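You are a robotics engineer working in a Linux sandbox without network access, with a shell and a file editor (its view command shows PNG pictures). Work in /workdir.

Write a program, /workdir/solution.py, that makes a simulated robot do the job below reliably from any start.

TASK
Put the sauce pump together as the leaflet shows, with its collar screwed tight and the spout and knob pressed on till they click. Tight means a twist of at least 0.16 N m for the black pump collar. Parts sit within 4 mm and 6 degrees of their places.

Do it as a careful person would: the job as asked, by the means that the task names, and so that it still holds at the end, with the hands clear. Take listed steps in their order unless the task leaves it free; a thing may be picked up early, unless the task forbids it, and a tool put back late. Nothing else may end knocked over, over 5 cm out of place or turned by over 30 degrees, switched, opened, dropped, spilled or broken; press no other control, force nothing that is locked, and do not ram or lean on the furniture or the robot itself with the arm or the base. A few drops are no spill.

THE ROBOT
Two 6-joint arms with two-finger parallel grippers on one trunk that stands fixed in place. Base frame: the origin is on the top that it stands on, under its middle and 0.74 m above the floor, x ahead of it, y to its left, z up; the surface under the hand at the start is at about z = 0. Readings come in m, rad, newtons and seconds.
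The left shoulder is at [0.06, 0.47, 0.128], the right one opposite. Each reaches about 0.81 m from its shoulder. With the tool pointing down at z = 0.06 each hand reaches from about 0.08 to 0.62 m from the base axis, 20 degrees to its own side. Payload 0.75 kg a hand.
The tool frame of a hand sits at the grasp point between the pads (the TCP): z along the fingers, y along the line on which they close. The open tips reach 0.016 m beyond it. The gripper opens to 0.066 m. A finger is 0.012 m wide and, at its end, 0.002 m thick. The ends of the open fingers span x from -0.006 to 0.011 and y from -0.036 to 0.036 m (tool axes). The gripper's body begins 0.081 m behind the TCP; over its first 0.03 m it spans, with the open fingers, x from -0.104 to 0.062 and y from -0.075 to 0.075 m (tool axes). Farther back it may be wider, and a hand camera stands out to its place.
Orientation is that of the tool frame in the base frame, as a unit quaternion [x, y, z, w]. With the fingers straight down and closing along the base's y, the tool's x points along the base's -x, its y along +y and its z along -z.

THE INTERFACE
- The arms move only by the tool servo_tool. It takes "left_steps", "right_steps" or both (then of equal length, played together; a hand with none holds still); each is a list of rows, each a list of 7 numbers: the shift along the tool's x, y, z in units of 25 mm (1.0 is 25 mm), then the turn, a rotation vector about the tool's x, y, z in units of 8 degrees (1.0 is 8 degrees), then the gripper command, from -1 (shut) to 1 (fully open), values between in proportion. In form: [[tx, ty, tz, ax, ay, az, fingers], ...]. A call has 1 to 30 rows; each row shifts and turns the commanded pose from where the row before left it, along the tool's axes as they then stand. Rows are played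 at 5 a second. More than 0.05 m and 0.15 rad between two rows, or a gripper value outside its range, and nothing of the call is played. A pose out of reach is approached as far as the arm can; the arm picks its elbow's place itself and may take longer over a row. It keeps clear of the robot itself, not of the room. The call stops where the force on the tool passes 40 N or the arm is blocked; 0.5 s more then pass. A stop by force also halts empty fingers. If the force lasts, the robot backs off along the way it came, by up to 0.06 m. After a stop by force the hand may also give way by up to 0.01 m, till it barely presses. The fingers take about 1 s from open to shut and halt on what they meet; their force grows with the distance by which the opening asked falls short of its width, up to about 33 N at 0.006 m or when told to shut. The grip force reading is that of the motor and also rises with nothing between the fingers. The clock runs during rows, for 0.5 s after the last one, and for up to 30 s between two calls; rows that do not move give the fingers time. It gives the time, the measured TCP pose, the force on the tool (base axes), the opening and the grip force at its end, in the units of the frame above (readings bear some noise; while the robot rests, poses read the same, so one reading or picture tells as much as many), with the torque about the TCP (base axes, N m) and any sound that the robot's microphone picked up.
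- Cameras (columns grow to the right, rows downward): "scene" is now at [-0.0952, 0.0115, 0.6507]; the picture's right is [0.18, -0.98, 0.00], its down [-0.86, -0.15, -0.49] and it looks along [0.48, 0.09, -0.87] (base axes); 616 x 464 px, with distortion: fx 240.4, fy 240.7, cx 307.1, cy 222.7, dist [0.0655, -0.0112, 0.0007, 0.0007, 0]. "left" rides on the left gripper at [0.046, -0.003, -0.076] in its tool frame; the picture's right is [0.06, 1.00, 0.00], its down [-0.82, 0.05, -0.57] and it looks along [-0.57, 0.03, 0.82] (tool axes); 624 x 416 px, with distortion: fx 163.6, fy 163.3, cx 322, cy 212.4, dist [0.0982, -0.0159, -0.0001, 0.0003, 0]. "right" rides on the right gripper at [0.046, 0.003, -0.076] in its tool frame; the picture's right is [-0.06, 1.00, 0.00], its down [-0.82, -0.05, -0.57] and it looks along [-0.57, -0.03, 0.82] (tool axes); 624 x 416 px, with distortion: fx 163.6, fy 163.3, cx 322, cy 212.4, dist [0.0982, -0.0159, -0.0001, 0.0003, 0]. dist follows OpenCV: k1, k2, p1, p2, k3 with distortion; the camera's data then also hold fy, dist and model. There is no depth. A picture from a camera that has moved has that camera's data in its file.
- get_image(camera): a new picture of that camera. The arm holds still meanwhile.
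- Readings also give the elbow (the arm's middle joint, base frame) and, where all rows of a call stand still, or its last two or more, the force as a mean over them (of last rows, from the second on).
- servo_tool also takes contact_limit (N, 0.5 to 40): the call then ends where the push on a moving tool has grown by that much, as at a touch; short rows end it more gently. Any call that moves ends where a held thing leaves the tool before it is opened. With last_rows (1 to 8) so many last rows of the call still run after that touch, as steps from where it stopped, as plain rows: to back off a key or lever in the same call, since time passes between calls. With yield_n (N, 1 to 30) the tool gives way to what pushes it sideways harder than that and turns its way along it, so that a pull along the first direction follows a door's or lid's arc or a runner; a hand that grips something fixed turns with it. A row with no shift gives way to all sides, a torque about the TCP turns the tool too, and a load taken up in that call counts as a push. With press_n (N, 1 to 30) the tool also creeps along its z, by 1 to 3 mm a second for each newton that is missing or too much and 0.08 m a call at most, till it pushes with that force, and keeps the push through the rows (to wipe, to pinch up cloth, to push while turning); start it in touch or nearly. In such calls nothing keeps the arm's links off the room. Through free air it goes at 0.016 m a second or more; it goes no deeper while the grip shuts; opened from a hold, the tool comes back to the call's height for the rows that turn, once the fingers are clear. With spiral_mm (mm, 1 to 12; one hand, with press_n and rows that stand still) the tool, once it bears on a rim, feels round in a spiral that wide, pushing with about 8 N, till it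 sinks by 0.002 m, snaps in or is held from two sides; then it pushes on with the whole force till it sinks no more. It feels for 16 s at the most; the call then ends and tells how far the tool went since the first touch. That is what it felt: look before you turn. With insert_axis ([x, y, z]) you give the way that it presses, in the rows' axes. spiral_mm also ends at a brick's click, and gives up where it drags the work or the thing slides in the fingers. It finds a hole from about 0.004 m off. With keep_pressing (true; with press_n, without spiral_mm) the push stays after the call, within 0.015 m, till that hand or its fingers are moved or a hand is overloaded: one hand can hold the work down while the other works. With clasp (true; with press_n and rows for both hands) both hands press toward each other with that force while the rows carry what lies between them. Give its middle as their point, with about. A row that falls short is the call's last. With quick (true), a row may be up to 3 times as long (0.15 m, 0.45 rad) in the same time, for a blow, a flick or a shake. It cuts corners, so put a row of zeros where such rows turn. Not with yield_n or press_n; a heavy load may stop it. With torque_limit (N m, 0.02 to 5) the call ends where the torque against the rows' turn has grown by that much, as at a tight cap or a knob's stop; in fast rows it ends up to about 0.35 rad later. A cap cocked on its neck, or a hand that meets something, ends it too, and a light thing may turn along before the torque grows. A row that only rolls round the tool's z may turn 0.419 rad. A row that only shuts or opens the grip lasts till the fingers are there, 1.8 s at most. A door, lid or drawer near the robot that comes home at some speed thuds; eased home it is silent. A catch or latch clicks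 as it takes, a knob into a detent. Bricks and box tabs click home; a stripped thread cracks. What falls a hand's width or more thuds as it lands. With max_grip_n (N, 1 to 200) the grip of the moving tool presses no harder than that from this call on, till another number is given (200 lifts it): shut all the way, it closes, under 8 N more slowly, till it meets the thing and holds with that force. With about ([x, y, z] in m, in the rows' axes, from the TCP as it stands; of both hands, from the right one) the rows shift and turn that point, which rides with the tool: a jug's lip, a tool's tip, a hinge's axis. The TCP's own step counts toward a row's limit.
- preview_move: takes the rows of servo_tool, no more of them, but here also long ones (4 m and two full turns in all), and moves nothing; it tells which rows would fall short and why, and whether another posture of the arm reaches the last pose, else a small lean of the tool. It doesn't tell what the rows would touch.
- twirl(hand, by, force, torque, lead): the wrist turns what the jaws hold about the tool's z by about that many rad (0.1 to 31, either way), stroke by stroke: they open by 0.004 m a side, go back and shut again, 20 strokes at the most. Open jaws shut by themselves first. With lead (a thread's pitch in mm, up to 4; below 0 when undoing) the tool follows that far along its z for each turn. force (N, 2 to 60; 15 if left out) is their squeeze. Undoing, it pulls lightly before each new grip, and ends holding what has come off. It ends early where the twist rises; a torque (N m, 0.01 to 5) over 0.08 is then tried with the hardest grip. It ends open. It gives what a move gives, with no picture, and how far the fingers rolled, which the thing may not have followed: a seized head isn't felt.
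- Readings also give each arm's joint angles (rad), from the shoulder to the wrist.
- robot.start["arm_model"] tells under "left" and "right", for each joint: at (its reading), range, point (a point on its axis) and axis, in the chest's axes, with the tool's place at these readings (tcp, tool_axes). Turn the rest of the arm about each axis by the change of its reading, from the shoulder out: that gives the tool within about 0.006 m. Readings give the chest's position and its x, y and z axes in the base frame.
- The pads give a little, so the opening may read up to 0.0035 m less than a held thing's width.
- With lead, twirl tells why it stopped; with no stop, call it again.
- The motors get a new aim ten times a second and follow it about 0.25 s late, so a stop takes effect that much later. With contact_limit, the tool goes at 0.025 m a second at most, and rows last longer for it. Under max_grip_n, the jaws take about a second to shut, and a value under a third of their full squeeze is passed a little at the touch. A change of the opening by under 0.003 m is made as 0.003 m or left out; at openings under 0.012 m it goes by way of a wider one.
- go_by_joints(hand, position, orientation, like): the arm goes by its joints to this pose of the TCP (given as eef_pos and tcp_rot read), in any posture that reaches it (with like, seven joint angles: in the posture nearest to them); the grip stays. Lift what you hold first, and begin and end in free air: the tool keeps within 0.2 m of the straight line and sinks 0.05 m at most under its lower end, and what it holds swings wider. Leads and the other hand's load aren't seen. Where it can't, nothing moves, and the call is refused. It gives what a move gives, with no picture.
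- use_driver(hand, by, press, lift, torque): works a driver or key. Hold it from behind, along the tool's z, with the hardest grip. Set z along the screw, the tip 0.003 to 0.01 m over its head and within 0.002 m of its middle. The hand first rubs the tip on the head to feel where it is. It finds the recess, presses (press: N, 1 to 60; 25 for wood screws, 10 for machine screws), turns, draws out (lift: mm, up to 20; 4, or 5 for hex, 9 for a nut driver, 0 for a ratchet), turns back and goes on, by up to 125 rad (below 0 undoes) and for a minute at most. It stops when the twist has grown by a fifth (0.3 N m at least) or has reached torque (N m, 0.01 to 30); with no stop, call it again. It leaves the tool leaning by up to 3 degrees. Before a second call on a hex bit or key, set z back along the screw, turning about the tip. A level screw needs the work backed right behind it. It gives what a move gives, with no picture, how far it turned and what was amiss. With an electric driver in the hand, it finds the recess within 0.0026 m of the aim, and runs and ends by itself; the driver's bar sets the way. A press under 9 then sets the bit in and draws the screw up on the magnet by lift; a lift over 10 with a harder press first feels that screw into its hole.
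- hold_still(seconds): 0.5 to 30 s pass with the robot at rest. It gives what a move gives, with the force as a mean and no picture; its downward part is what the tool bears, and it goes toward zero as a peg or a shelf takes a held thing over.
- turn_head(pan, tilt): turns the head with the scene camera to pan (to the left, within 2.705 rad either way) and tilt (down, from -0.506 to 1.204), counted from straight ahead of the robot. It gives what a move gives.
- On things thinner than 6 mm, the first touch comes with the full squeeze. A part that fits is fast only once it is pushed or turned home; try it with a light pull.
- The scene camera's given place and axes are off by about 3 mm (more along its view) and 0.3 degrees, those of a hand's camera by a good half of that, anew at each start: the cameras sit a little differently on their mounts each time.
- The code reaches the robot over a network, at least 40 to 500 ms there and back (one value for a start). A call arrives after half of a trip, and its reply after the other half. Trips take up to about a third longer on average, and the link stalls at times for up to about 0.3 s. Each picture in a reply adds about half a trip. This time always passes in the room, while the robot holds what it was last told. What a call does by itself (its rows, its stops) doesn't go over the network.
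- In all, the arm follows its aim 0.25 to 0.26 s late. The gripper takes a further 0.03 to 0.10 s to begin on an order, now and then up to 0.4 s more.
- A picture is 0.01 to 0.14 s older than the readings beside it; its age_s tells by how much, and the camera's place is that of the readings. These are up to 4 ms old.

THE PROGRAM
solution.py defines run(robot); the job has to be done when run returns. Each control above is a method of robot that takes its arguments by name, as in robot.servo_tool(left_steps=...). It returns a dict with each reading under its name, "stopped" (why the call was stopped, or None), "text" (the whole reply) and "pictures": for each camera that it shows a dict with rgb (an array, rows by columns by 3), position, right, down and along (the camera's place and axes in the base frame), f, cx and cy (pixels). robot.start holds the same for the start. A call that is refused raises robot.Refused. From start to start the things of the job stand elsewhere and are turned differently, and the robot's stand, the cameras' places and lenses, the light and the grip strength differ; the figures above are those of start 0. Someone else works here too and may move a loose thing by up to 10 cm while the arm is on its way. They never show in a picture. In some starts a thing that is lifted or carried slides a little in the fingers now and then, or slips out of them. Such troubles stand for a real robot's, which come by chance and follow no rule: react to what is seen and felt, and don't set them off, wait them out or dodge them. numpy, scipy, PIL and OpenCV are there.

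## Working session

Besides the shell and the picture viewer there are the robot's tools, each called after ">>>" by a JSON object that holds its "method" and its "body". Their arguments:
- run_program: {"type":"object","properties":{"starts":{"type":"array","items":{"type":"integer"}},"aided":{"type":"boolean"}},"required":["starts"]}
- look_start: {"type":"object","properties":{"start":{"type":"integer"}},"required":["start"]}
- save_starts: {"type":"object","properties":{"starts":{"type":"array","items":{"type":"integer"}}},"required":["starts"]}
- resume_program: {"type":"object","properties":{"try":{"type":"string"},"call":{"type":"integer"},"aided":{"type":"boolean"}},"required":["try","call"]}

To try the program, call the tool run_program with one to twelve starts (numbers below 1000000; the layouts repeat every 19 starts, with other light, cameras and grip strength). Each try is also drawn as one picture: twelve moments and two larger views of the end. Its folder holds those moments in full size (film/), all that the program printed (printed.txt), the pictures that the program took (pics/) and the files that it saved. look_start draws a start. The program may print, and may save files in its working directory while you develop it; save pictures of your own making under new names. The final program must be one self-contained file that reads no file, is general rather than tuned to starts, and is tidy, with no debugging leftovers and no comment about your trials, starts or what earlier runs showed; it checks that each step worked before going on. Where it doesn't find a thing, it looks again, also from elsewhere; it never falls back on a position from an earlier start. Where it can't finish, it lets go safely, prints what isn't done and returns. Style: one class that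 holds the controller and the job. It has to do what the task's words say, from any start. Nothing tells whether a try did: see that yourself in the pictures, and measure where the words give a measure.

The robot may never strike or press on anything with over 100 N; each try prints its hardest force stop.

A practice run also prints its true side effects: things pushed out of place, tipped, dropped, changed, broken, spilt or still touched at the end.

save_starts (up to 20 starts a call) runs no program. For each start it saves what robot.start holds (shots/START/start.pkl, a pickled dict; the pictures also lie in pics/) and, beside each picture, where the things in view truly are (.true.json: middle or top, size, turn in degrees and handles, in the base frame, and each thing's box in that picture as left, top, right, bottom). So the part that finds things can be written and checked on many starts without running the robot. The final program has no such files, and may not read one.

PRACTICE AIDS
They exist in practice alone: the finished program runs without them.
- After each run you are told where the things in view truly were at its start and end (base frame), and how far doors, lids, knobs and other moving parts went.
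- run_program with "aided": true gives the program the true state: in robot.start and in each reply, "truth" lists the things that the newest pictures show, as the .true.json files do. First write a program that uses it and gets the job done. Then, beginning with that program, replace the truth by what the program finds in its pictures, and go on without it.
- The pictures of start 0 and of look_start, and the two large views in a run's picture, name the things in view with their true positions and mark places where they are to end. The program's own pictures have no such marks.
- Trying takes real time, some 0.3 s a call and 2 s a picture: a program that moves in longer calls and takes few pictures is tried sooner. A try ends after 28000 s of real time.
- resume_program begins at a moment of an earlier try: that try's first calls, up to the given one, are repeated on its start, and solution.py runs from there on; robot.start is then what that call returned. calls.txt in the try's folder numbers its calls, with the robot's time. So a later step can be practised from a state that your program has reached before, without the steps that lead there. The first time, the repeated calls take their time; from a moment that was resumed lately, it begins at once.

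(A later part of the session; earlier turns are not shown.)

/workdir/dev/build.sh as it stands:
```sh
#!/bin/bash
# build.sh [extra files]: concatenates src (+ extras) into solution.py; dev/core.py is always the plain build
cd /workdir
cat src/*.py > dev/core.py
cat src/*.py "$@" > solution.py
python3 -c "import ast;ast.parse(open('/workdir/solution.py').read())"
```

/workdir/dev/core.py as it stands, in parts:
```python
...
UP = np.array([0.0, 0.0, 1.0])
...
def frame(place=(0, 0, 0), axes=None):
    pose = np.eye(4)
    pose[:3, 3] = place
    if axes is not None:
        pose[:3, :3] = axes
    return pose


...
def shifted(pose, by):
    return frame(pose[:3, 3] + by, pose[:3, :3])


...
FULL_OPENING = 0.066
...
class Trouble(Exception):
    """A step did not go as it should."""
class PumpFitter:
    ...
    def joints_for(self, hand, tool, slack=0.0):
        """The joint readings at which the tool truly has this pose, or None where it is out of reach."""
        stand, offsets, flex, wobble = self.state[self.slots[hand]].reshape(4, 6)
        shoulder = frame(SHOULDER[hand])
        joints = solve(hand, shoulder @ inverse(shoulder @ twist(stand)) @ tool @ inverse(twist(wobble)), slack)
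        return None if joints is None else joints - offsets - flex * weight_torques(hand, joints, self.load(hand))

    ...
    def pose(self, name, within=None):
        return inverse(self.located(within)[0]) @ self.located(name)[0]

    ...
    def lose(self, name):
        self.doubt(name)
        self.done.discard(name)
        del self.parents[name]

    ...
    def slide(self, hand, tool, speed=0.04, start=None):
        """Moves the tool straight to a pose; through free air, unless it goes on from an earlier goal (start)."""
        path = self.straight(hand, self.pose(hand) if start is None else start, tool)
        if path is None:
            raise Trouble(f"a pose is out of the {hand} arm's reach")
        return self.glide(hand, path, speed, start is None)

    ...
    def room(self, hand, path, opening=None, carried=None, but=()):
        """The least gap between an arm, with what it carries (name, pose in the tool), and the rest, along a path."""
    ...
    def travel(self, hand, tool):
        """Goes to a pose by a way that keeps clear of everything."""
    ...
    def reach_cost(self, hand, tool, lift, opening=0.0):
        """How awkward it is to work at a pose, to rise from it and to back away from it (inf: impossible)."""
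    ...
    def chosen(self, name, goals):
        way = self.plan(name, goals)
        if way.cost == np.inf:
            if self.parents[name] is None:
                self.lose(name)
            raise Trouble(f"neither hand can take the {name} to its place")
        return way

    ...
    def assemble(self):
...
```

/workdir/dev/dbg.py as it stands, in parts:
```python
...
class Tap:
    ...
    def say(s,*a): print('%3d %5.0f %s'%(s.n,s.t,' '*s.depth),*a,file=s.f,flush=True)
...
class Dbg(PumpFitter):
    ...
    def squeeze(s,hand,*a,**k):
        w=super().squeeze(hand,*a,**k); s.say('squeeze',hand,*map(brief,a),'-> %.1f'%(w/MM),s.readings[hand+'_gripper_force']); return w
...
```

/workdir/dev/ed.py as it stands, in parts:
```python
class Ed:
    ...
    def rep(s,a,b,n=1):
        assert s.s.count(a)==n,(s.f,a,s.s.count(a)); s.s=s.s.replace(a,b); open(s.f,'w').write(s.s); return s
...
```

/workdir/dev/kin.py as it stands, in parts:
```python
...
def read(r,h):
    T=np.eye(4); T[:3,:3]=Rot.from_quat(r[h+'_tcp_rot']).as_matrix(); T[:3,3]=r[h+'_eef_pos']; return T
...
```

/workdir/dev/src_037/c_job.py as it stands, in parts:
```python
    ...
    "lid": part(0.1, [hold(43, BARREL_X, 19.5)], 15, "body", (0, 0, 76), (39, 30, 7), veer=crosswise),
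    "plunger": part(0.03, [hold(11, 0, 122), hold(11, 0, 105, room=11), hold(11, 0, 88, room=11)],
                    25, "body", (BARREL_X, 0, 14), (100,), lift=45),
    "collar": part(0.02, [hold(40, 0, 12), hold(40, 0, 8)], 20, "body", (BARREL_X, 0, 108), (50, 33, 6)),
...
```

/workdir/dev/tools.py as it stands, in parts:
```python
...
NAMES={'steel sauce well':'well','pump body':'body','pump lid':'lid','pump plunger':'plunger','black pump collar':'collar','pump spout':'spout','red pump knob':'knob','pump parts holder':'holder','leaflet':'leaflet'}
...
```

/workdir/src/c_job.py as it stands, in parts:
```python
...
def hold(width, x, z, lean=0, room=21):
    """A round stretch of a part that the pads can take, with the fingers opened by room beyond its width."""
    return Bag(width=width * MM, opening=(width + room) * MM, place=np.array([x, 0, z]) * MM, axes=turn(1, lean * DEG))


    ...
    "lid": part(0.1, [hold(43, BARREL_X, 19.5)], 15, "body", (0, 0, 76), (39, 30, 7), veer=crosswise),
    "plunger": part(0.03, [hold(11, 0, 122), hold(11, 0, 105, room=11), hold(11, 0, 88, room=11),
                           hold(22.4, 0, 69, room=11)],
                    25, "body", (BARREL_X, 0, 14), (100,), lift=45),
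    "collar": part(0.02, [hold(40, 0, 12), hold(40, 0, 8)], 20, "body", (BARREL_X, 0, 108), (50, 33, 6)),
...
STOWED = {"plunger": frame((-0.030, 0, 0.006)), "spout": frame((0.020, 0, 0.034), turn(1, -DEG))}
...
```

```bash
cd /workdir; python3 - <<'EOF'
exec(open('dev/ed.py').read())
Ed('src/c_job.py').rep('''hold(11, 0, 88, room=11)],
                    25,''','''hold(11, 0, 88, room=11),
                           hold(22.4, 0, 69, room=11)],
                    25,''')
EOF
cat > dev/x7.py <<'EOF'

class Drill(Dbg):
    """practice only: drops the plunger and the spout near the holder again and again"""
    def deliver(s,name,goals):
        if not(s.todo.get(name) and s.chosen(name,goals).base): return super().deliver(name,goals)
        s.todo[name]-=1; rng=s.rng; hand=s.parents[name]; H=s.pose('holder')@STOWED[name]; a,b=H[:3,3],s.pose('well')[:3,3]; print('drop',name,'after',s.attempts[name],'attempts')
        for k in range(900):
            P=frame(a+(b-a)/np.linalg.norm(b-a)*rng.uniform(0,.06)+rng.normal(0,.008,3)+rng.uniform(.015,.07)*UP,cv2.Rodrigues(rng.normal(0,[.12,.12,.25+2*(k>300)]))[0]@H[:3,:3]); tool=P@s.pose(hand,name); j=s.joints_for(hand,tool)
            if j is not None and s.reach_cost(hand,tool,.04)<3 and s.room(hand,[j],None,(name,s.pose(name,hand)))[0]>.006: break
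        s.travel(hand,tool); s.lose(name); s.grips[hand]=FULL_OPENING
        s.slide(hand,shifted(tool,[rng.normal(0,.01),rng.normal(0,.01),.03]),.08); s.squeeze(hand,FULL_OPENING); s.attempts[name]=1
        t=[(t['centre'],t['tilt']) for t in s.robot.last.get('truth',[]) if NAMES.get(t['name'])==name]; s.say('SPOILT',name,t); print('  lies',t)
        raise Trouble('dropped on purpose')
def run(robot):
    s=Drill(robot); s.rng=np.random.default_rng(int(robot.start['pictures']['scene']['rgb'].sum())); s.todo={'plunger':1,'spout':3}; s.done|={'collar','tightening','knob'}
    try: s.assemble()
    except Exception as e: s.say(traceback.format_exc()); print('CRASH',repr(e))
    s.say('END',[(NAMES[t['name']],t['centre'],t['yaw'],t['tilt']) for t in s.robot.last.get('truth',[])])
EOF
dev/build.sh dev/tools.py dev/dbg.py dev/x7.py; sed -n '/^PARTS = {/,/^}/p' src/c_job.py
```

```text
PARTS = {
    "body": part(0.1, [hold(29.6, BARREL_X, 95), hold(29.6, BARREL_X, 55, room=14), hold(14.2, RISER_X, 75, room=14)],
                 15, "well", (0, 0, 12), (85, 16), veer=crosswise),
    "lid": part(0.1, [hold(43, BARREL_X, 19.5)], 15, "body", (0, 0, 76), (39, 30, 7), veer=crosswise),
    "plunger": part(0.03, [hold(11, 0, 122), hold(11, 0, 105, room=11), hold(11, 0, 88, room=11),
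                           hold(22.4, 0, 69, room=11)],
                    25, "body", (BARREL_X, 0, 14), (100,), lift=45),
    "collar": part(0.02, [hold(40, 0, 12), hold(40, 0, 8)], 20, "body", (BARREL_X, 0, 108), (50, 33, 6)),
    "spout": part(0.03, [hold(18, 0, 15), hold(18, 0, 6), *(hold(9.6, x, 22.4, 90, 11) for x in (24, 38, 52))],
                  20, "body", (RISER_X, 0, 102), (11,), veer=lengthwise),
    "knob": part(0.02, [hold(39, 0, 21), hold(39, 0, 18.5)], 25, "plunger", (0, 0, 133), (11,)),
}
```

>>> {"method": "run_program", "body": {"starts": [0,3,7,8,10,17], "aided": true}}

```text
start 0: the program ran to its end; ended at 988 s after 383 calls; force stops 0; side effects: none; picture: runs/042_start0/film.png
truly, at the start (base frame, m): steel sauce well middle [0.333, -0.055, 0.048], turned -63.0 degrees; pump body middle [0.161, -0.003, 0.057], turned -69.0 degrees; pump lid middle [0.41, 0.203, 0.012], turned -144.0 degrees; pump plunger middle [0.469, -0.223, 0.078], turned -85.0 degrees; black pump collar middle [0.475, 0.015, 0.01], turned 88.0 degrees; pump spout middle [0.476, -0.31, 0.05], turned -85.0 degrees; red pump knob middle [0.322, -0.214, 0.014], turned 143.0 degrees; leaflet middle [0.638, -0.052, 0.133], turned -92.0 degrees; end fork middle [0.23, -1.038, 0.016], turned -90.0 degrees; pump parts holder middle [0.471, -0.253, 0.026], turned -85.0 degrees
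truly, at the end (base frame, m): steel sauce well middle [0.333, -0.055, 0.048], turned -63.0 degrees; pump body middle [0.332, -0.054, 0.069], turned -63.0 degrees; pump lid middle [0.332, -0.054, 0.1], turned -63.0 degrees; pump plunger middle [0.318, -0.026, 0.098], turned -141.0 degrees; black pump collar middle [0.475, 0.015, 0.01], turned 88.0 degrees; pump spout middle [0.362, -0.115, 0.128], turned -64.0 degrees; red pump knob middle [0.327, -0.21, 0.014], turned 141.0 degrees; pump parts holder middle [0.47, -0.254, 0.026], turned -86.0 degrees
drop plunger after 1 attempts
  lies [([0.429, -0.104, 0.011], 88)]
Setback: dropped on purpose
drop spout after 1 attempts
  lies [([0.329, -0.243, 0.007], 91)]
Setback: dropped on purpose
drop spout after 3 attempts
Setback: a pose is out of the left arm's reach
drop spout after 4 attempts
Setback: a pose is out of the left arm's reach
The pump is assembled.

start 3: the program ran to its end; ended at 1931 s after 605 calls; force stops 0; side effects: none; picture: runs/042_start3/film.png
truly, at the start (base frame, m): steel sauce well middle [0.284, 0.057, 0.048], turned -83.0 degrees; pump body middle [0.404, 0.372, 0.057], turned -62.0 degrees; pump lid middle [0.208, 0.291, 0.012], turned -151.0 degrees; pump plunger middle [0.297, -0.089, 0.078], turned -106.0 degrees; black pump collar middle [0.175, 0.162, 0.01], turned -103.0 degrees; pump spout middle [0.274, -0.173, 0.05], turned -106.0 degrees; red pump knob middle [0.099, 0.052, 0.014], turned 150.0 degrees; pump parts holder middle [0.289, -0.118, 0.026], turned -106.0 degrees; leaflet middle [0.542, 0.061, 0.133], turned -84.0 degrees
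truly, at the end (base frame, m): steel sauce well middle [0.284, 0.057, 0.048], turned -83.0 degrees; pump body middle [0.284, 0.057, 0.069], turned -82.0 degrees; pump lid middle [0.283, 0.057, 0.1], turned -83.0 degrees; pump plunger middle [0.279, 0.088, 0.098], turned -84.0 degrees; black pump collar middle [0.175, 0.162, 0.01], turned -103.0 degrees; pump spout middle [0.294, -0.011, 0.128], turned -81.0 degrees; red pump knob middle [0.099, 0.052, 0.014], turned 150.0 degrees
Setback: the plunger has slid too far in the fingers
drop plunger after 2 attempts
  lies [([0.282, -0.062, 0.106], 0)]
Setback: dropped on purpose
drop spout after 1 attempts
  lies [([0.286, -0.124, 0.047], 64)]
Setback: dropped on purpose
drop spout after 3 attempts
  lies [([0.185, -0.186, 0.013], 177)]
Setback: dropped on purpose
Setback: the spout has slid in the fingers
Setback: neither hand can take the spout to its place
drop spout after 7 attempts
  lies [([0.281, -0.117, 0.108], 11)]
Setback: dropped on purpose
Setback: the spout has slipped out of the fingers
Setback: the spout has slid in the fingers
Setback: the spout has slid in the fingers
Setback: neither hand can take the spout to its place
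Setback: neither hand can take the spout to its place
The pump is assembled.

start 7: the program ran to its end; ended at 1334 s after 446 calls; force stops 0; side effects: none; picture: runs/042_start7/film.png
truly, at the start (base frame, m): steel sauce well middle [0.385, -0.052, 0.048], turned -90.0 degrees; pump body middle [0.372, 0.228, 0.057], turned 61.0 degrees; pump lid middle [0.199, 0.21, 0.012], turned 129.0 degrees; pump plunger middle [0.424, -0.227, 0.078], turned -68.0 degrees; black pump collar middle [0.208, -0.185, 0.01], turned 14.0 degrees; pump spout middle [0.456, -0.308, 0.05], turned -68.0 degrees; red pump knob middle [0.249, -0.103, 0.014], turned -169.0 degrees; pump parts holder middle [0.435, -0.255, 0.026], turned -68.0 degrees; leaflet middle [0.605, 0.025, 0.133], turned -90.0 degrees
truly, at the end (base frame, m): steel sauce well middle [0.385, -0.052, 0.048], turned -90.0 degrees; pump body middle [0.385, -0.051, 0.069], turned 90.0 degrees; pump lid middle [0.385, -0.051, 0.1], turned 90.0 degrees; pump plunger middle [0.385, -0.082, 0.098], turned 54.0 degrees; black pump collar middle [0.208, -0.185, 0.01], turned 14.0 degrees; pump spout middle [0.282, 0.126, 0.007], turned -135.0 degrees; red pump knob middle [0.249, -0.103, 0.014], turned -169.0 degrees; pump parts holder middle [0.434, -0.256, 0.026], turned -69.0 degrees
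drop plunger after 1 attempts
  lies [([0.427, -0.241, 0.102], 23)]
Setback: dropped on purpose
drop spout after 1 attempts
  lies [([0.353, -0.305, 0.007], 90)]
Setback: dropped on purpose
Setback: the spout has slipped out of the fingers
drop spout after 4 attempts
Setback: a pose is out of the left arm's reach
drop spout after 5 attempts
Setback: a pose is out of the left arm's reach
Setback: the spout has slipped out of the fingers
Setback: the spout does not go into its place
Setback: the spout does not go into its place
Setback: the spout does not go into its place
Setback: the spout does not go into its place
Setback: neither hand can take the spout to its place
Not done: spout

start 8: the program ran to its end; ended at 1311 s after 465 calls; force stops 0; side effects: none; picture: runs/042_start8/film.png
truly, at the start (base frame, m): steel sauce well middle [0.214, -0.018, 0.048], turned 41.0 degrees; pump body middle [0.413, 0.071, 0.057], turned -82.0 degrees; pump lid middle [0.176, 0.15, 0.012], turned -6.0 degrees; pump plunger middle [0.426, -0.099, 0.078], turned -107.0 degrees; black pump collar middle [0.405, -0.364, 0.01], turned 154.0 degrees; pump spout middle [0.4, -0.182, 0.05], turned -107.0 degrees; red pump knob middle [0.15, -0.249, 0.014], turned -78.0 degrees; pump parts holder middle [0.417, -0.127, 0.026], turned -107.0 degrees; leaflet middle [0.603, -0.061, 0.133], turned -86.0 degrees
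truly, at the end (base frame, m): steel sauce well middle [0.214, -0.018, 0.048], turned 41.0 degrees; pump body middle [0.214, -0.017, 0.069], turned 41.0 degrees; pump lid middle [0.214, -0.017, 0.1], turned 41.0 degrees; pump plunger middle [0.191, -0.037, 0.098], turned -67.0 degrees; black pump collar middle [0.405, -0.364, 0.01], turned 154.0 degrees; pump spout middle [0.266, 0.028, 0.128], turned 40.0 degrees; red pump knob middle [0.15, -0.249, 0.014], turned -78.0 degrees
drop plunger after 1 attempts
  lies [([0.395, -0.097, 0.106], 0)]
Setback: dropped on purpose
drop spout after 1 attempts
  lies [([0.477, -0.152, 0.028], 140)]
Setback: dropped on purpose
drop spout after 6 attempts
  lies [([0.369, -0.203, 0.026], 93)]
Setback: dropped on purpose
drop spout after 3 attempts
  lies [([0.398, -0.167, 0.05], 1)]
Setback: dropped on purpose
The pump is assembled.

start 10: the program ran to its end; ended at 1281 s after 480 calls; force stops 0; side effects: none; picture: runs/042_start10/film.png
truly, at the start (base frame, m): steel sauce well middle [0.434, 0.018, 0.048], turned -151.0 degrees; pump body middle [0.25, 0.077, 0.057], turned 55.0 degrees; pump lid middle [0.404, 0.236, 0.012], turned -14.0 degrees; pump plunger middle [0.436, -0.138, 0.078], turned -69.0 degrees; black pump collar middle [0.297, -0.022, 0.01], turned -122.0 degrees; pump spout middle [0.468, -0.219, 0.05], turned -69.0 degrees; red pump knob middle [0.414, -0.32, 0.014], turned 160.0 degrees; pump parts holder middle [0.447, -0.166, 0.026], turned -69.0 degrees; leaflet middle [0.647, 0.057, 0.133], turned -88.0 degrees
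truly, at the end (base frame, m): steel sauce well middle [0.43, 0.018, 0.048], turned -147.0 degrees; pump body middle [0.43, 0.017, 0.069], turned 33.0 degrees; pump lid middle [0.431, 0.017, 0.1], turned 33.0 degrees; pump plunger middle [0.404, -0.001, 0.098], turned -75.0 degrees; black pump collar middle [0.297, -0.022, 0.01], turned -122.0 degrees; pump spout middle [0.179, 0.032, 0.007], turned 136.0 degrees; red pump knob middle [0.414, -0.32, 0.014], turned 160.0 degrees
drop plunger after 1 attempts
  lies [([0.441, -0.113, 0.106], 0)]
Setback: dropped on purpose
drop spout after 1 attempts
  lies [([0.516, -0.113, 0.007], 90)]
Setback: dropped on purpose
Setback: the spout does not go into its place
Not done: spout

start 17: the program ran to its end; ended at 1478 s after 335 calls; force stops 0; side effects: none; picture: runs/042_start17/film.png
truly, at the start (base frame, m): steel sauce well middle [0.312, 0.019, 0.048], turned 129.0 degrees; pump body middle [0.432, 0.195, 0.057], turned 94.0 degrees; pump lid middle [0.236, 0.253, 0.012], turned -110.0 degrees; pump plunger middle [0.46, -0.119, 0.078], turned -82.0 degrees; black pump collar middle [0.306, -0.254, 0.01], turned 140.0 degrees; pump spout middle [0.472, -0.205, 0.05], turned -82.0 degrees; red pump knob middle [0.174, -0.007, 0.014], turned -28.0 degrees; end fork middle [0.23, -1.038, 0.016], turned -90.0 degrees; pump parts holder middle [0.464, -0.148, 0.026], turned -82.0 degrees; leaflet middle [0.644, -0.066, 0.133], turned -97.0 degrees
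truly, at the end (base frame, m): steel sauce well middle [0.311, 0.019, 0.048], turned 129.0 degrees; pump body middle [0.311, 0.02, 0.069], turned -51.0 degrees; pump lid middle [0.31, 0.02, 0.1], turned -51.0 degrees; pump plunger middle [0.291, 0.044, 0.098], turned 158.0 degrees; black pump collar middle [0.306, -0.254, 0.01], turned 140.0 degrees; pump spout middle [0.45, -0.229, 0.007], turned -28.0 degrees; red pump knob middle [0.174, -0.007, 0.014], turned -28.0 degrees
drop plunger after 1 attempts
  lies [([0.361, -0.103, 0.011], 88)]
Setback: dropped on purpose
drop spout after 1 attempts
  lies [([0.45, -0.229, 0.007], 90)]
Setback: dropped on purpose
Setback: neither hand can take the spout to its place
Setback: neither hand can take the spout to its place
Setback: neither hand can take the spout to its place
Setback: neither hand can take the spout to its place
Setback: neither hand can take the spout to its place
Setback: neither hand can take the spout to its place
Setback: neither hand can take the spout to its place
Setback: neither hand can take the spout to its place
Setback: neither hand can take the spout to its place
Not done: spout
```

```bash
cd /workdir; cp dev/solution_22tries.py solution.py
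```

```text
(no output)
```

```bash
cd /workdir && cmp solution.py dev/solution_22tries.py && echo same && wc -l solution.py src/*.py && ls runs | tail -12 && cat dev/build.sh
```

```text
same
  1870 solution.py
   154 src/a_base.py
   371 src/b_shapes.py
    79 src/c_job.py
   200 src/d_filter.py
   402 src/e_vision.py
   191 src/f_motion.py
   186 src/g_plan.py
   390 src/h_steps.py
  3843 total
037_start6
037_start7
038_start4
039_start4
040_start4
041_start4
042_start0
042_start10
042_start17
042_start3
042_start7
042_start8
#!/bin/bash
# build.sh [extra files]: concatenates src (+ extras) into solution.py; dev/core.py is always the plain build
cd /workdir
cat src/*.py > dev/core.py
cat src/*.py "$@" > solution.py
python3 -c "import ast;ast.parse(open('/workdir/solution.py').read())"
```

```bash
cd /workdir && cat src/a_base.py src/c_job.py src/g_plan.py
```

```text
"""Assemble the sauce pump: body into the well, then lid, plunger, collar, spout and knob.

The parts are found by fitting edge models to the pictures. One Kalman filter holds the places of
the parts and the errors of the arms and cameras, so that every picture also calibrates the arms.
Lengths are in metres, but the tables of shapes are in millimetres. Poses are 4 x 4 matrices.
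"""
from functools import lru_cache
from itertools import product
from types import SimpleNamespace as Bag

import cv2
import numpy as np
from scipy.spatial.transform import Rotation

MM = 0.001
DEG = np.pi / 180
UP = np.array([0.0, 0.0, 1.0])

# ---------------------------------------------------------------------------------------- poses


def frame(place=(0, 0, 0), axes=None):
    pose = np.eye(4)
    pose[:3, 3] = place
    if axes is not None:
        pose[:3, :3] = axes
    return pose


def turn(axis, angle):
    """Rotation matrix about the x (0), y (1) or z (2) axis."""
    matrix = np.eye(3)
    a, b = (axis + 1) % 3, (axis + 2) % 3
    matrix[a, a] = matrix[b, b] = np.cos(angle)
    matrix[b, a] = np.sin(angle)
    matrix[a, b] = -matrix[b, a]
    return matrix


def twist(six):
    return frame(six[:3], cv2.Rodrigues(np.array(six[3:], float))[0])


def untwist(pose):
    return np.r_[pose[:3, 3], Rotation.from_matrix(pose[:3, :3]).as_rotvec()]


def inverse(pose):
    return frame(-pose[:3, 3] @ pose[:3, :3], pose[:3, :3].T)


def mapped(pose, points):
    return points @ pose[:3, :3].T + pose[:3, 3]


def shifted(pose, by):
    return frame(pose[:3, 3] + by, pose[:3, :3])


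def between(a, b, share):
    step = untwist(inverse(a) @ b)
    return a @ twist(step * share)


def adjoint(pose):
    """Maps a small motion in the pose's own axes to one about the base frame's origin."""
    axes = pose[:3, :3]
    return np.block([[axes, np.cross(pose[:3, 3], axes.T).T], [np.zeros((3, 3)), axes]])


def yaw_of(pose):
    return np.arctan2(pose[1, 0] - pose[0, 1], pose[0, 0] + pose[1, 1])


def lean_of(pose):
    return np.arccos(np.clip(pose[2, 2], -1, 1))


def pointing(heading, tilt):
    """Tool axes: fingers down but tilted toward the heading, the camera looking that way too."""
    return turn(2, heading) @ turn(1, np.pi - tilt)


def spread(shift, angle):
    """Standard deviations of a pose, from millimetres and degrees (one value or three of each)."""
    return np.r_[np.broadcast_to(shift, 3) * MM, np.broadcast_to(angle, 3) * DEG]


# ----------------------------------------------------------------------------------------- arms

SIDE = {"left": 1, "right": -1}
OTHER = {"left": "right", "right": "left"}
SHOULDER = {hand: np.array([0.06, 0.47 * side, 0.128]) for hand, side in SIDE.items()}
UPPER_ARM, FOREARM, HAND = np.array([0.06, 0.0, 0.3]), 0.3, 0.2
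LOWEST = np.array([-2.2, -1.6, 0.42, -2.6, 0.25, -2.98])
HIGHEST = np.array([2.2, 1.15, 2.95, 2.6, 2.12, 2.98])
FULL_OPENING = 0.066


def chain(hand, joints):
    """The tool's pose, a point on each joint's axis, and these axes."""
    side, shoulder = SIDE[hand], SHOULDER[hand]
    waist = turn(2, -side * joints[0])
    elbow = shoulder + waist @ turn(1, joints[1]) @ UPPER_ARM
    forearm = waist @ turn(1, joints[1] + joints[2] - np.pi / 2)
    wrist = elbow + FOREARM * forearm[:, 0]
    rolled = forearm @ turn(0, -side * joints[3])
    axes = rolled @ turn(1, joints[4] + np.pi / 2) @ turn(2, -side * joints[5])
    return (frame(wrist + HAND * axes[:, 2], axes),
            np.array([shoulder, shoulder, elbow, wrist, wrist, wrist]),
            np.array([-side * UP, waist[:, 1], waist[:, 1], -side * forearm[:, 0], rolled[:, 1],
                      -side * axes[:, 2]]))


def solve(hand, pose, slack=0.0):
    """Joint angles for a tool pose (elbow up, wrist bent down), or None where it is out of range."""
    side, upper = SIDE[hand], np.linalg.norm(UPPER_ARM)
    wrist = pose[:3, 3] - HAND * pose[:3, 2] - SHOULDER[hand]
    span = np.linalg.norm(wrist)
    if not 0.05 < span < upper + FOREARM:
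        return None
    heading, crank = np.arctan2(wrist[1], wrist[0]), np.arctan2(UPPER_ARM[0], UPPER_ARM[2])
    shoulder = (np.arccos(wrist[2] / span) - crank
                - np.arccos((upper ** 2 + span ** 2 - FOREARM ** 2) / (2 * upper * span)))
    elbow = crank + np.arccos((span ** 2 - upper ** 2 - FOREARM ** 2) / (2 * upper * FOREARM))
    rest = ((turn(2, heading) @ turn(1, shoulder + elbow - np.pi / 2)).T
            @ pose[:3, :3] @ turn(1, -np.pi / 2))
    joints = np.array([-side * heading, shoulder, elbow, -side * np.arctan2(rest[1, 0], -rest[2, 0]),
                       np.arccos(np.clip(rest[0, 0], -1, 1)), -side * np.arctan2(rest[0, 1], rest[0, 2])])
    give = slack * np.array([1, 1, 3, 3, 2, 1])
    return joints if np.all(joints > LOWEST - give) and np.all(joints < HIGHEST + give) else None


def weight_torques(hand, joints, load):
    """The torque that gravity puts on each joint, with a load (kg) in the fingers."""
    tool, points, axes = chain(hand, joints)
    shoulder, elbow, wrist = points[1:4]
    masses = np.array([0.8, 0.32, 0.41, 0.12, 0.6 + load])
    centres = np.array([shoulder + 0.7 * (elbow - shoulder), elbow + 0.35 * (wrist - elbow),
                        elbow + 0.8 * (wrist - elbow), wrist + 0.05 * tool[:3, 2],
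                        wrist + (0.069 + 0.22 * load) / masses[4] * tool[:3, 2]])
    arms = centres[None] - points[:, None]
    moments = arms[..., 0] * axes[:, 1:2] - arms[..., 1] * axes[:, :1]
    return 9.81 * (moments * np.triu(np.ones((6, 5)), -1)) @ masses


def servo_offset(hand, joints, load, ways):
    """How far each motor's aim must lie from its joint, against sag and friction, moving these ways."""
    torques = weight_torques(hand, joints, load)
    sag = torques * [0, 0.0028, 0.0023, 0.011, 0.006, 0]
    friction = np.abs(torques) * [0, 0.0014, 0.001, 0, 0, 0] + [0.0007, 0.004, 0.004, 0.0028, 0.0038, 0.0018]
    return ways * friction - sag


# ------------------------------------------------------------------------------------------ job

PAD, FINGERTIP = np.array([2, 0, 10]) * MM, np.array([6, 0, 16.5]) * MM
FINGER_ROOM = 0.021


def hold(width, x, z, lean=0, room=21):
    """A round stretch of a part that the pads can take, with the fingers opened by room beyond its width."""
    return Bag(width=width * MM, opening=(width + room) * MM, place=np.array([x, 0, z]) * MM, axes=turn(1, lean * DEG))


def part(mass, holds, tilt, base, seat, gates, lift=30, veer=np.zeros_like):
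    """A part, in millimetres and degrees, but kilograms for its mass.

    It is best taken at the first of its holds, with the tool at this tilt; the others serve where it lies awkwardly.
    veer gives the cost of the tool's heading. It is clear of its first place when raised by lift. It belongs at seat
    in the frame of base, and gates are the heights above the seat at which it enters or passes over something.
    """
    return Bag(mass=mass, holds=holds, tilt=tilt * DEG, veer=veer, lift=lift * MM,
               base=base, seat=frame(np.array(seat) * MM), gates=np.array(gates) * MM)


def crosswise(heading):
    """Taken crosswise, a long part does not swing, and the camera sees past it."""
    return np.cos(heading) ** 2 + 0.5 * min(np.cos(heading), 0) ** 2


def lengthwise(heading):
    """The fingers must shut beside the spout's tube, or they turn it."""
    return 3 * min(np.tan(heading) ** 4, 1)


PARTS = {
    "body": part(0.1, [hold(29.6, BARREL_X, 95), hold(29.6, BARREL_X, 55, room=14), hold(14.2, RISER_X, 75, room=14)],
                 15, "well", (0, 0, 12), (85, 16), veer=crosswise),
    "lid": part(0.1, [hold(43, BARREL_X, 19.5)], 15, "body", (0, 0, 76), (39, 30, 7), veer=crosswise),
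    "plunger": part(0.03, [hold(11, 0, 122), hold(11, 0, 105, room=11), hold(11, 0, 88, room=11),
                           hold(22.4, 0, 69, room=11)],
                    25, "body", (BARREL_X, 0, 14), (100,), lift=45),
    "collar": part(0.02, [hold(40, 0, 12), hold(40, 0, 8)], 20, "body", (BARREL_X, 0, 108), (50, 33, 6)),
    "spout": part(0.03, [hold(18, 0, 15), hold(18, 0, 6), *(hold(9.6, x, 22.4, 90, 11) for x in (24, 38, 52))],
                  20, "body", (RISER_X, 0, 102), (11,), veer=lengthwise),
    "knob": part(0.02, [hold(39, 0, 21), hold(39, 0, 18.5)], 25, "plunger", (0, 0, 133), (11,)),
}
# The parts that snap on, and how high their tops are.
SNAPPING = {"spout": 0.030, "knob": 0.028}
STEPS = ("survey", "body", "lid", "plunger", "collar", "tightening", "spout", "knob")
THINGS = ("well", "holder", "leaflet", *PARTS)
SOUGHT = ("well", "holder", "knob", "collar", "lid", "body", "leaflet", "plunger", "spout")
# Things that look much the same from both ends.
TWO_FACED = ("holder", "lid", "body")
STOWED = {"plunger": frame((-0.030, 0, 0.006)), "spout": frame((0.020, 0, 0.034), turn(1, -DEG))}
EYES = {camera: camera + " eye" for camera in (*SIDE, "scene")}
PAST_EYES = [f"past eye {count}" for count in range(6)]

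# What is unknown of an arm: its stand, its joints' offsets, their flex under load, and the rest (wobble).
ARM_ERRORS = np.r_[spread(3.5, 0.4), np.array([1.2, 1.2, 1.5, 2.8, 2.8, 2.5]) * DEG,
                   0, 0.005, 0.01, 0.03, 0.03, 0, spread(0.5, 0.15)]
SLIDE = spread((3, 0.5, 4), (3, 8, 6))
SWINGS = np.array([0, 17, -17, 34, -34, 51, -51]) * DEG
NUDGE = spread((8, 8, 0), (0, 0, 6))
PLAY = {"well": spread((0.7, 0.7, 0), (0, 0, 0.4)), "body": spread((0.7, 0.7, 0.2), 0.4)}
SETTLE, TUMBLE = spread((8, 8, 1.5), (2.5, 2.5, 8)), spread(8, 12)
MISFIT, TIPPING = spread((2, 2, 4), (3, 3, 9)), spread(3, (8, 8, 2))
STANDOFF, HOVER = 0.055, 0.02
HEADINGS, TILTS = np.arange(0, 360, 15) * DEG, np.arange(-180, 180, 7.5) * DEG
AWKWARD = 1.0
THREAD_LENGTH, THREAD_LEAD, STROKE_STEP = 0.008, 0.0025 / (2 * np.pi), 3 * DEG
TIGHT = 0.4
WORKTOP = (0.15, 0.0, 0.56)
# Where a hand looks round from (x, y to its own side, z, heading and tilt in degrees).
LOOKOUTS = [(0.2, 0.25, 0.3, -20, 0), (0.28, 0.16, 0.29, -100, 15), (0.3, 0.1, 0.28, -50, -5)]
GAZES = [(0.0, 1.02), (0.0, 0.75), (1.2, 1.1), (-1.2, 1.1), (2.6, 1.1), (-2.6, 1.1)]
# How well a thing must match a picture: not to be missed, to be learnt from, to be found, to be likely,
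# and to be sought no more.
AMISS, SURE, FOUND, LIKELY, CERTAIN = 0.44, 0.5, 0.54, 0.66, 0.7
ATTEMPTS = 10


    # --------------------------------------------------------------------------------- planning

    def reach_cost(self, hand, tool, lift, opening=0.0):
        """How awkward it is to work at a pose, to rise from it and to back away from it (inf: impossible)."""
        if tool[2, 2] > 0.2 or (over_table := (hand_balls(tool, opening) @ [0, 0, 1, -1]).min()) < -0.001:
            return np.inf
        costs = []
        for pose in (tool, shifted(tool, lift * UP), tool @ frame(-STANDOFF * UP)):
            joints = self.joints_for(hand, pose)
            if joints is None:
                return np.inf
            near_limits = (1 - np.minimum(joints - LOWEST, HIGHEST - joints) / [0.3, 0.3, 0.4, 0.5, 0.3, 0.3]).clip(0)
            costs.append((near_limits ** 2).sum() + joints ** 2 @ [0, 0, 0, 0.2, 0, 0.02])
        return max(costs) + max(0, 1 - over_table / 0.003)

    def crowding_cost(self, hand, tool, lift, name, pose, own):
        """How near the arm comes to other things when it works on a part at this pose (inf: it would touch)."""
        hold, carried = hold_of(name, inverse(pose) @ tool), (name, inverse(tool) @ pose)
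        path = [self.joints_for(hand, shifted(tool, by * UP)) for by in (0, lift / 2, lift)]
        path += [self.joints_for(hand, tool @ frame(-by * UP)) for by in (STANDOFF / 2, STANDOFF)]
        if (any(joints is None for joints in path) or self.room(hand, path, hold.opening, but=[name]).min() < -0.001
                or self.room(hand, path[:1], hold.width + 0.004, but=[name])[0] < -0.001):
            return np.inf
        gap = min(self.room(hand, path, hold.opening, but=[name, *own, None]).min(),
                  self.room(hand, path[2:3], hold.opening, carried, but=[*own, None])[0] + 0.01)
        return 2 * max(0, 1 - gap / 0.03) ** 2

    def placing(self, name, hand, grasp, goals):
        """The best of the goals for a part in this grasp, which matters less for a stopover.
        A round part may be spun at will."""
        bases = {goal.base: self.pose(goal.base) for goal in goals}
        style, opening = grasp_cost(name, grasp), hold_of(name, grasp).opening
        options = [(self.reach_cost(hand, bases[goal.base] @ anchor @ grasp, goal.gates[0] + HOVER, opening)
                    + goal.cost + (style if goal.base else min(style, 1 + 0.1 * style)), goal, anchor)
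                   for goal in goals for spin in ([0] if SHAPES[name].period else HEADINGS)
                   for anchor in [goal.anchor @ frame(axes=turn(2, spin))]]
        best = Bag(cost=np.inf)
        for cost, goal, anchor in sorted(options, key=lambda option: option[0]):
            if cost < best.cost:
                pose = bases[goal.base] @ anchor
                cost += self.crowding_cost(hand, pose @ grasp, goal.gates[0] + HOVER, name, pose,
                                           self.family("well") if goal.base else [])
            if cost < best.cost:
                best = Bag(**{**vars(goal), "cost": cost, "anchor": anchor, "hand": hand})
        return best

    def picking(self, name, parent, start, goals, placings):
        """The best hand and grasp to take a part from a pose to one of the goals, whose costs are kept in placings."""
        spec, own = PARTS[name], self.family(self.root(parent)) if parent else []
        lift, least = spec.gates[0] + HOVER if parent == spec.base else spec.lift, min(goal.cost for goal in goals)
        options = [(self.reach_cost(hand, start @ grasp.pose, lift, grasp.opening), hand, grasp)
                   for grasp in grasps_of(name) for hand in SIDE]
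        best = Bag(cost=np.inf)
        for cost, hand, grasp in sorted(options, key=lambda option: option[0] + option[2].style):
            if cost + least + min(grasp.style, 1 + 0.1 * grasp.style) >= best.cost:
                continue
            if (hand, grasp.key) not in placings:
                placings[hand, grasp.key] = self.placing(name, hand, grasp.pose, goals).cost
            cost += placings[hand, grasp.key]
            if cost < best.cost:
                cost += self.crowding_cost(hand, start @ grasp.pose, lift, name, start, own)
            if cost < best.cost:
                best = Bag(cost=cost, hand=hand, grasp=grasp.pose, lift=lift)
        return best

    def plan(self, name, goals):
        """The best way to take a part to one of the goals; or, if it is held, the best goal."""
        parent = self.parents[name]
        if parent in SIDE:
            return self.placing(name, parent, self.pose(parent, name), goals)
        return self.picking(name, parent, self.pose(name), goals, {})

    def touch(self, name):
        """The hand that can best press on a part's top with its fingertips, and its pose in the part's frame."""
        pose = self.pose(name)
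        options = [(self.reach_cost(hand, pose @ touch, HOVER) + 3 * (tilt - 15 * DEG) ** 2
                    + 0.1 * np.linalg.norm(untwist(inverse(self.pose(hand)) @ pose @ touch)), hand, touch)
                   for heading in HEADINGS for tilt in np.arange(1, 6) * 7.5 * DEG for hand in SIDE
                   for touch in [frame(SNAPPING[name] * UP, pointing(heading, tilt)) @ frame(-FINGERTIP)]]
        for cost, hand, touch in sorted(options, key=lambda option: option[0]):
            if cost + self.crowding_cost(hand, pose @ touch, HOVER, name, pose, self.family("well")) < np.inf:
                return hand, touch
        raise Trouble(f"neither hand can press on the {name}")

    def vantage(self, places, views):
        """The first of these places that a hand's camera can see from above, and otherwise than in these views,
        with that hand and its pose. It keeps well over other things, since what is lost may lie on them."""
        hands = [hand for hand in SIDE if not self.held(hand)]
        for place in places:
            eyes = np.array([self.pose(view.eye)[:3, 3] - place for view in views])
            eyes /= np.linalg.norm(eyes, axis=1)[:, None]
            options = []
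            for hand, heading, tilt, distance in product(hands, HEADINGS, (-0.4, -0.2, 0), (0.22, 0.27, 0.33)):
                ray = pointing(heading, tilt) @ turn(1, -42 * DEG) @ UP
                eye = place - distance * ray
                tool = frame(eye, pointing(heading, tilt)) @ frame(-self.anchors[EYES[hand]][:3, 3])
                cost = self.reach_cost(hand, tool, 0) + 6 * distance + 2 * max((eyes @ -ray).max(), 0.7)
                if cost < np.inf and tool[2, 3] > 0.16:
                    options.append((cost + 20 * max(0, 0.1 - self.gap(tool[None, :3, 3])[0]), hand, tool, eye))
            for _, hand, tool, eye in sorted(options, key=lambda option: option[0]):
                in_view = self.gap(np.linspace(place, eye, 40)[6:]).min() > 0
                if in_view and self.room(hand, [self.joints_for(hand, tool)])[0] > 0.025:
                    return place, hand, tool
        raise Trouble("neither hand can look there")

    def stroke(self):
        """The hand and the run of grasps that turn the collar clockwise best."""
        pose, hold, best = self.pose("collar"), PARTS["collar"].holds[0], (-np.inf, None, None)
        for hand in SIDE:
            for tilt in np.arange(0, 31, 6) * DEG:
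                run = []
                for heading in np.arange(540, 0, -15) * DEG:
                    tool = pose @ grasp_of(hold, heading, tilt)
                    cost = self.reach_cost(hand, tool, 0) + 0.5 * tilt
                    if cost < np.inf:
                        cost += self.crowding_cost(hand, tool, 0, "collar", pose, self.family("well"))
                    joints = self.joints_for(hand, tool)
                    if cost == np.inf or run and np.abs(joints - run[-1][2]).max() > 0.5:
                        run = []
                    if cost < np.inf:
                        run = run[-14:] + [(heading, cost, joints)]
                    for first in range(len(run) - 2):
                        merit = np.log(run[first][0] - heading) - 2 * max(cost for _, cost, _ in run[first:])
                        if merit > best[0]:
                            best = (merit, hand, [grasp_of(hold, angle, tilt)
                                                  for angle in np.arange(run[first][0], heading - DEG, -STROKE_STEP)])
        if best[1] is None:
            raise Trouble("neither hand can turn the collar")
        return best[1:]

    def seats(self, name):
        """Where a part belongs. The well takes the body either way round."""
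        spec = PARTS[name]
        return [Bag(base=spec.base, anchor=frame(axes=turn(2, yaw)) @ spec.seat, gates=spec.gates, cost=0)
                for yaw in ((0, np.pi) if name == "body" else (0,))]

    def later_cost(self, anchor):
        """How awkward the later steps will be, if the body goes into the well this way round."""
        saved = self.snapshot()
        self.put("body", "well", anchor, spread(0, 0))
        barrel = mapped(self.pose("body"), PARTS["body"].holds[0].place)
        cost = 10 * max(0, min(np.linalg.norm((barrel - place)[:2]) for place in SHOULDER.values()) - 0.48)
        for name, spec in list(PARTS.items())[1:]:
            if name in self.known():
                cost += min(self.plan(name, self.seats(name)).cost, 2 * AWKWARD)
            self.put(name, spec.base, spec.seat, spread(0, 0))
        self.restore(saved)
        return cost

    def stopovers(self, name, rest=np.eye(4)):
        """Free places on the table where a part can be set down, resting in this way."""
        spots = np.mgrid[0.14:0.4:0.02, -0.3:0.31:0.02, :1].reshape(3, -1).T
        goals = []
        for yaw in HEADINGS[::3] if SHAPES[name].period or abs(rest[2, 2]) < 0.99 else [0]:
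            pose = frame(axes=turn(2, yaw)) @ rest
            skin = mapped(pose, SHAPES[name].skin)
            gaps = self.gap((spots[:, None] + skin).reshape(-1, 3), [name])
            free = spots[gaps.reshape(len(spots), -1).min(1) > 0.035]
            for centre in (self.pose(name)[:3, 3], (0.2, 0, 0), (0.25, 0.25, 0), (0.25, -0.25, 0)) if len(free) else ():
                anchor = shifted(pose, free[np.argmin(np.linalg.norm(free - centre, axis=1))])
                goals.append(Bag(base=None, anchor=anchor, gates=[0.004], cost=0))
        return goals

    def goals(self, name):
        """The seats of a part and, as long as the way is awkward, stopovers at which it is ever less upright."""
        goals = self.seats(name)
        if name == "body":
            later = [self.later_cost(seat.anchor) for seat in goals]
            for seat, cost in zip(goals, later):
                seat.cost = cost - min(later)
        for count, rest in enumerate(SHAPES[name].rests):
            if self.plan(name, goals).cost < AWKWARD * (1 + 6 * count):
                break
            stopovers, placings = self.stopovers(name, rest), {}
            for goal in stopovers:
                goal.cost = self.picking(name, None, goal.anchor, goals, placings).cost + 0.7 * AWKWARD
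            goals += [goal for goal in stopovers if goal.cost < np.inf]
        return goals

    def chosen(self, name, goals):
        way = self.plan(name, goals)
        if way.cost == np.inf:
            if self.parents[name] is None:
                self.lose(name)
            raise Trouble(f"neither hand can take the {name} to its place")
        return way
```

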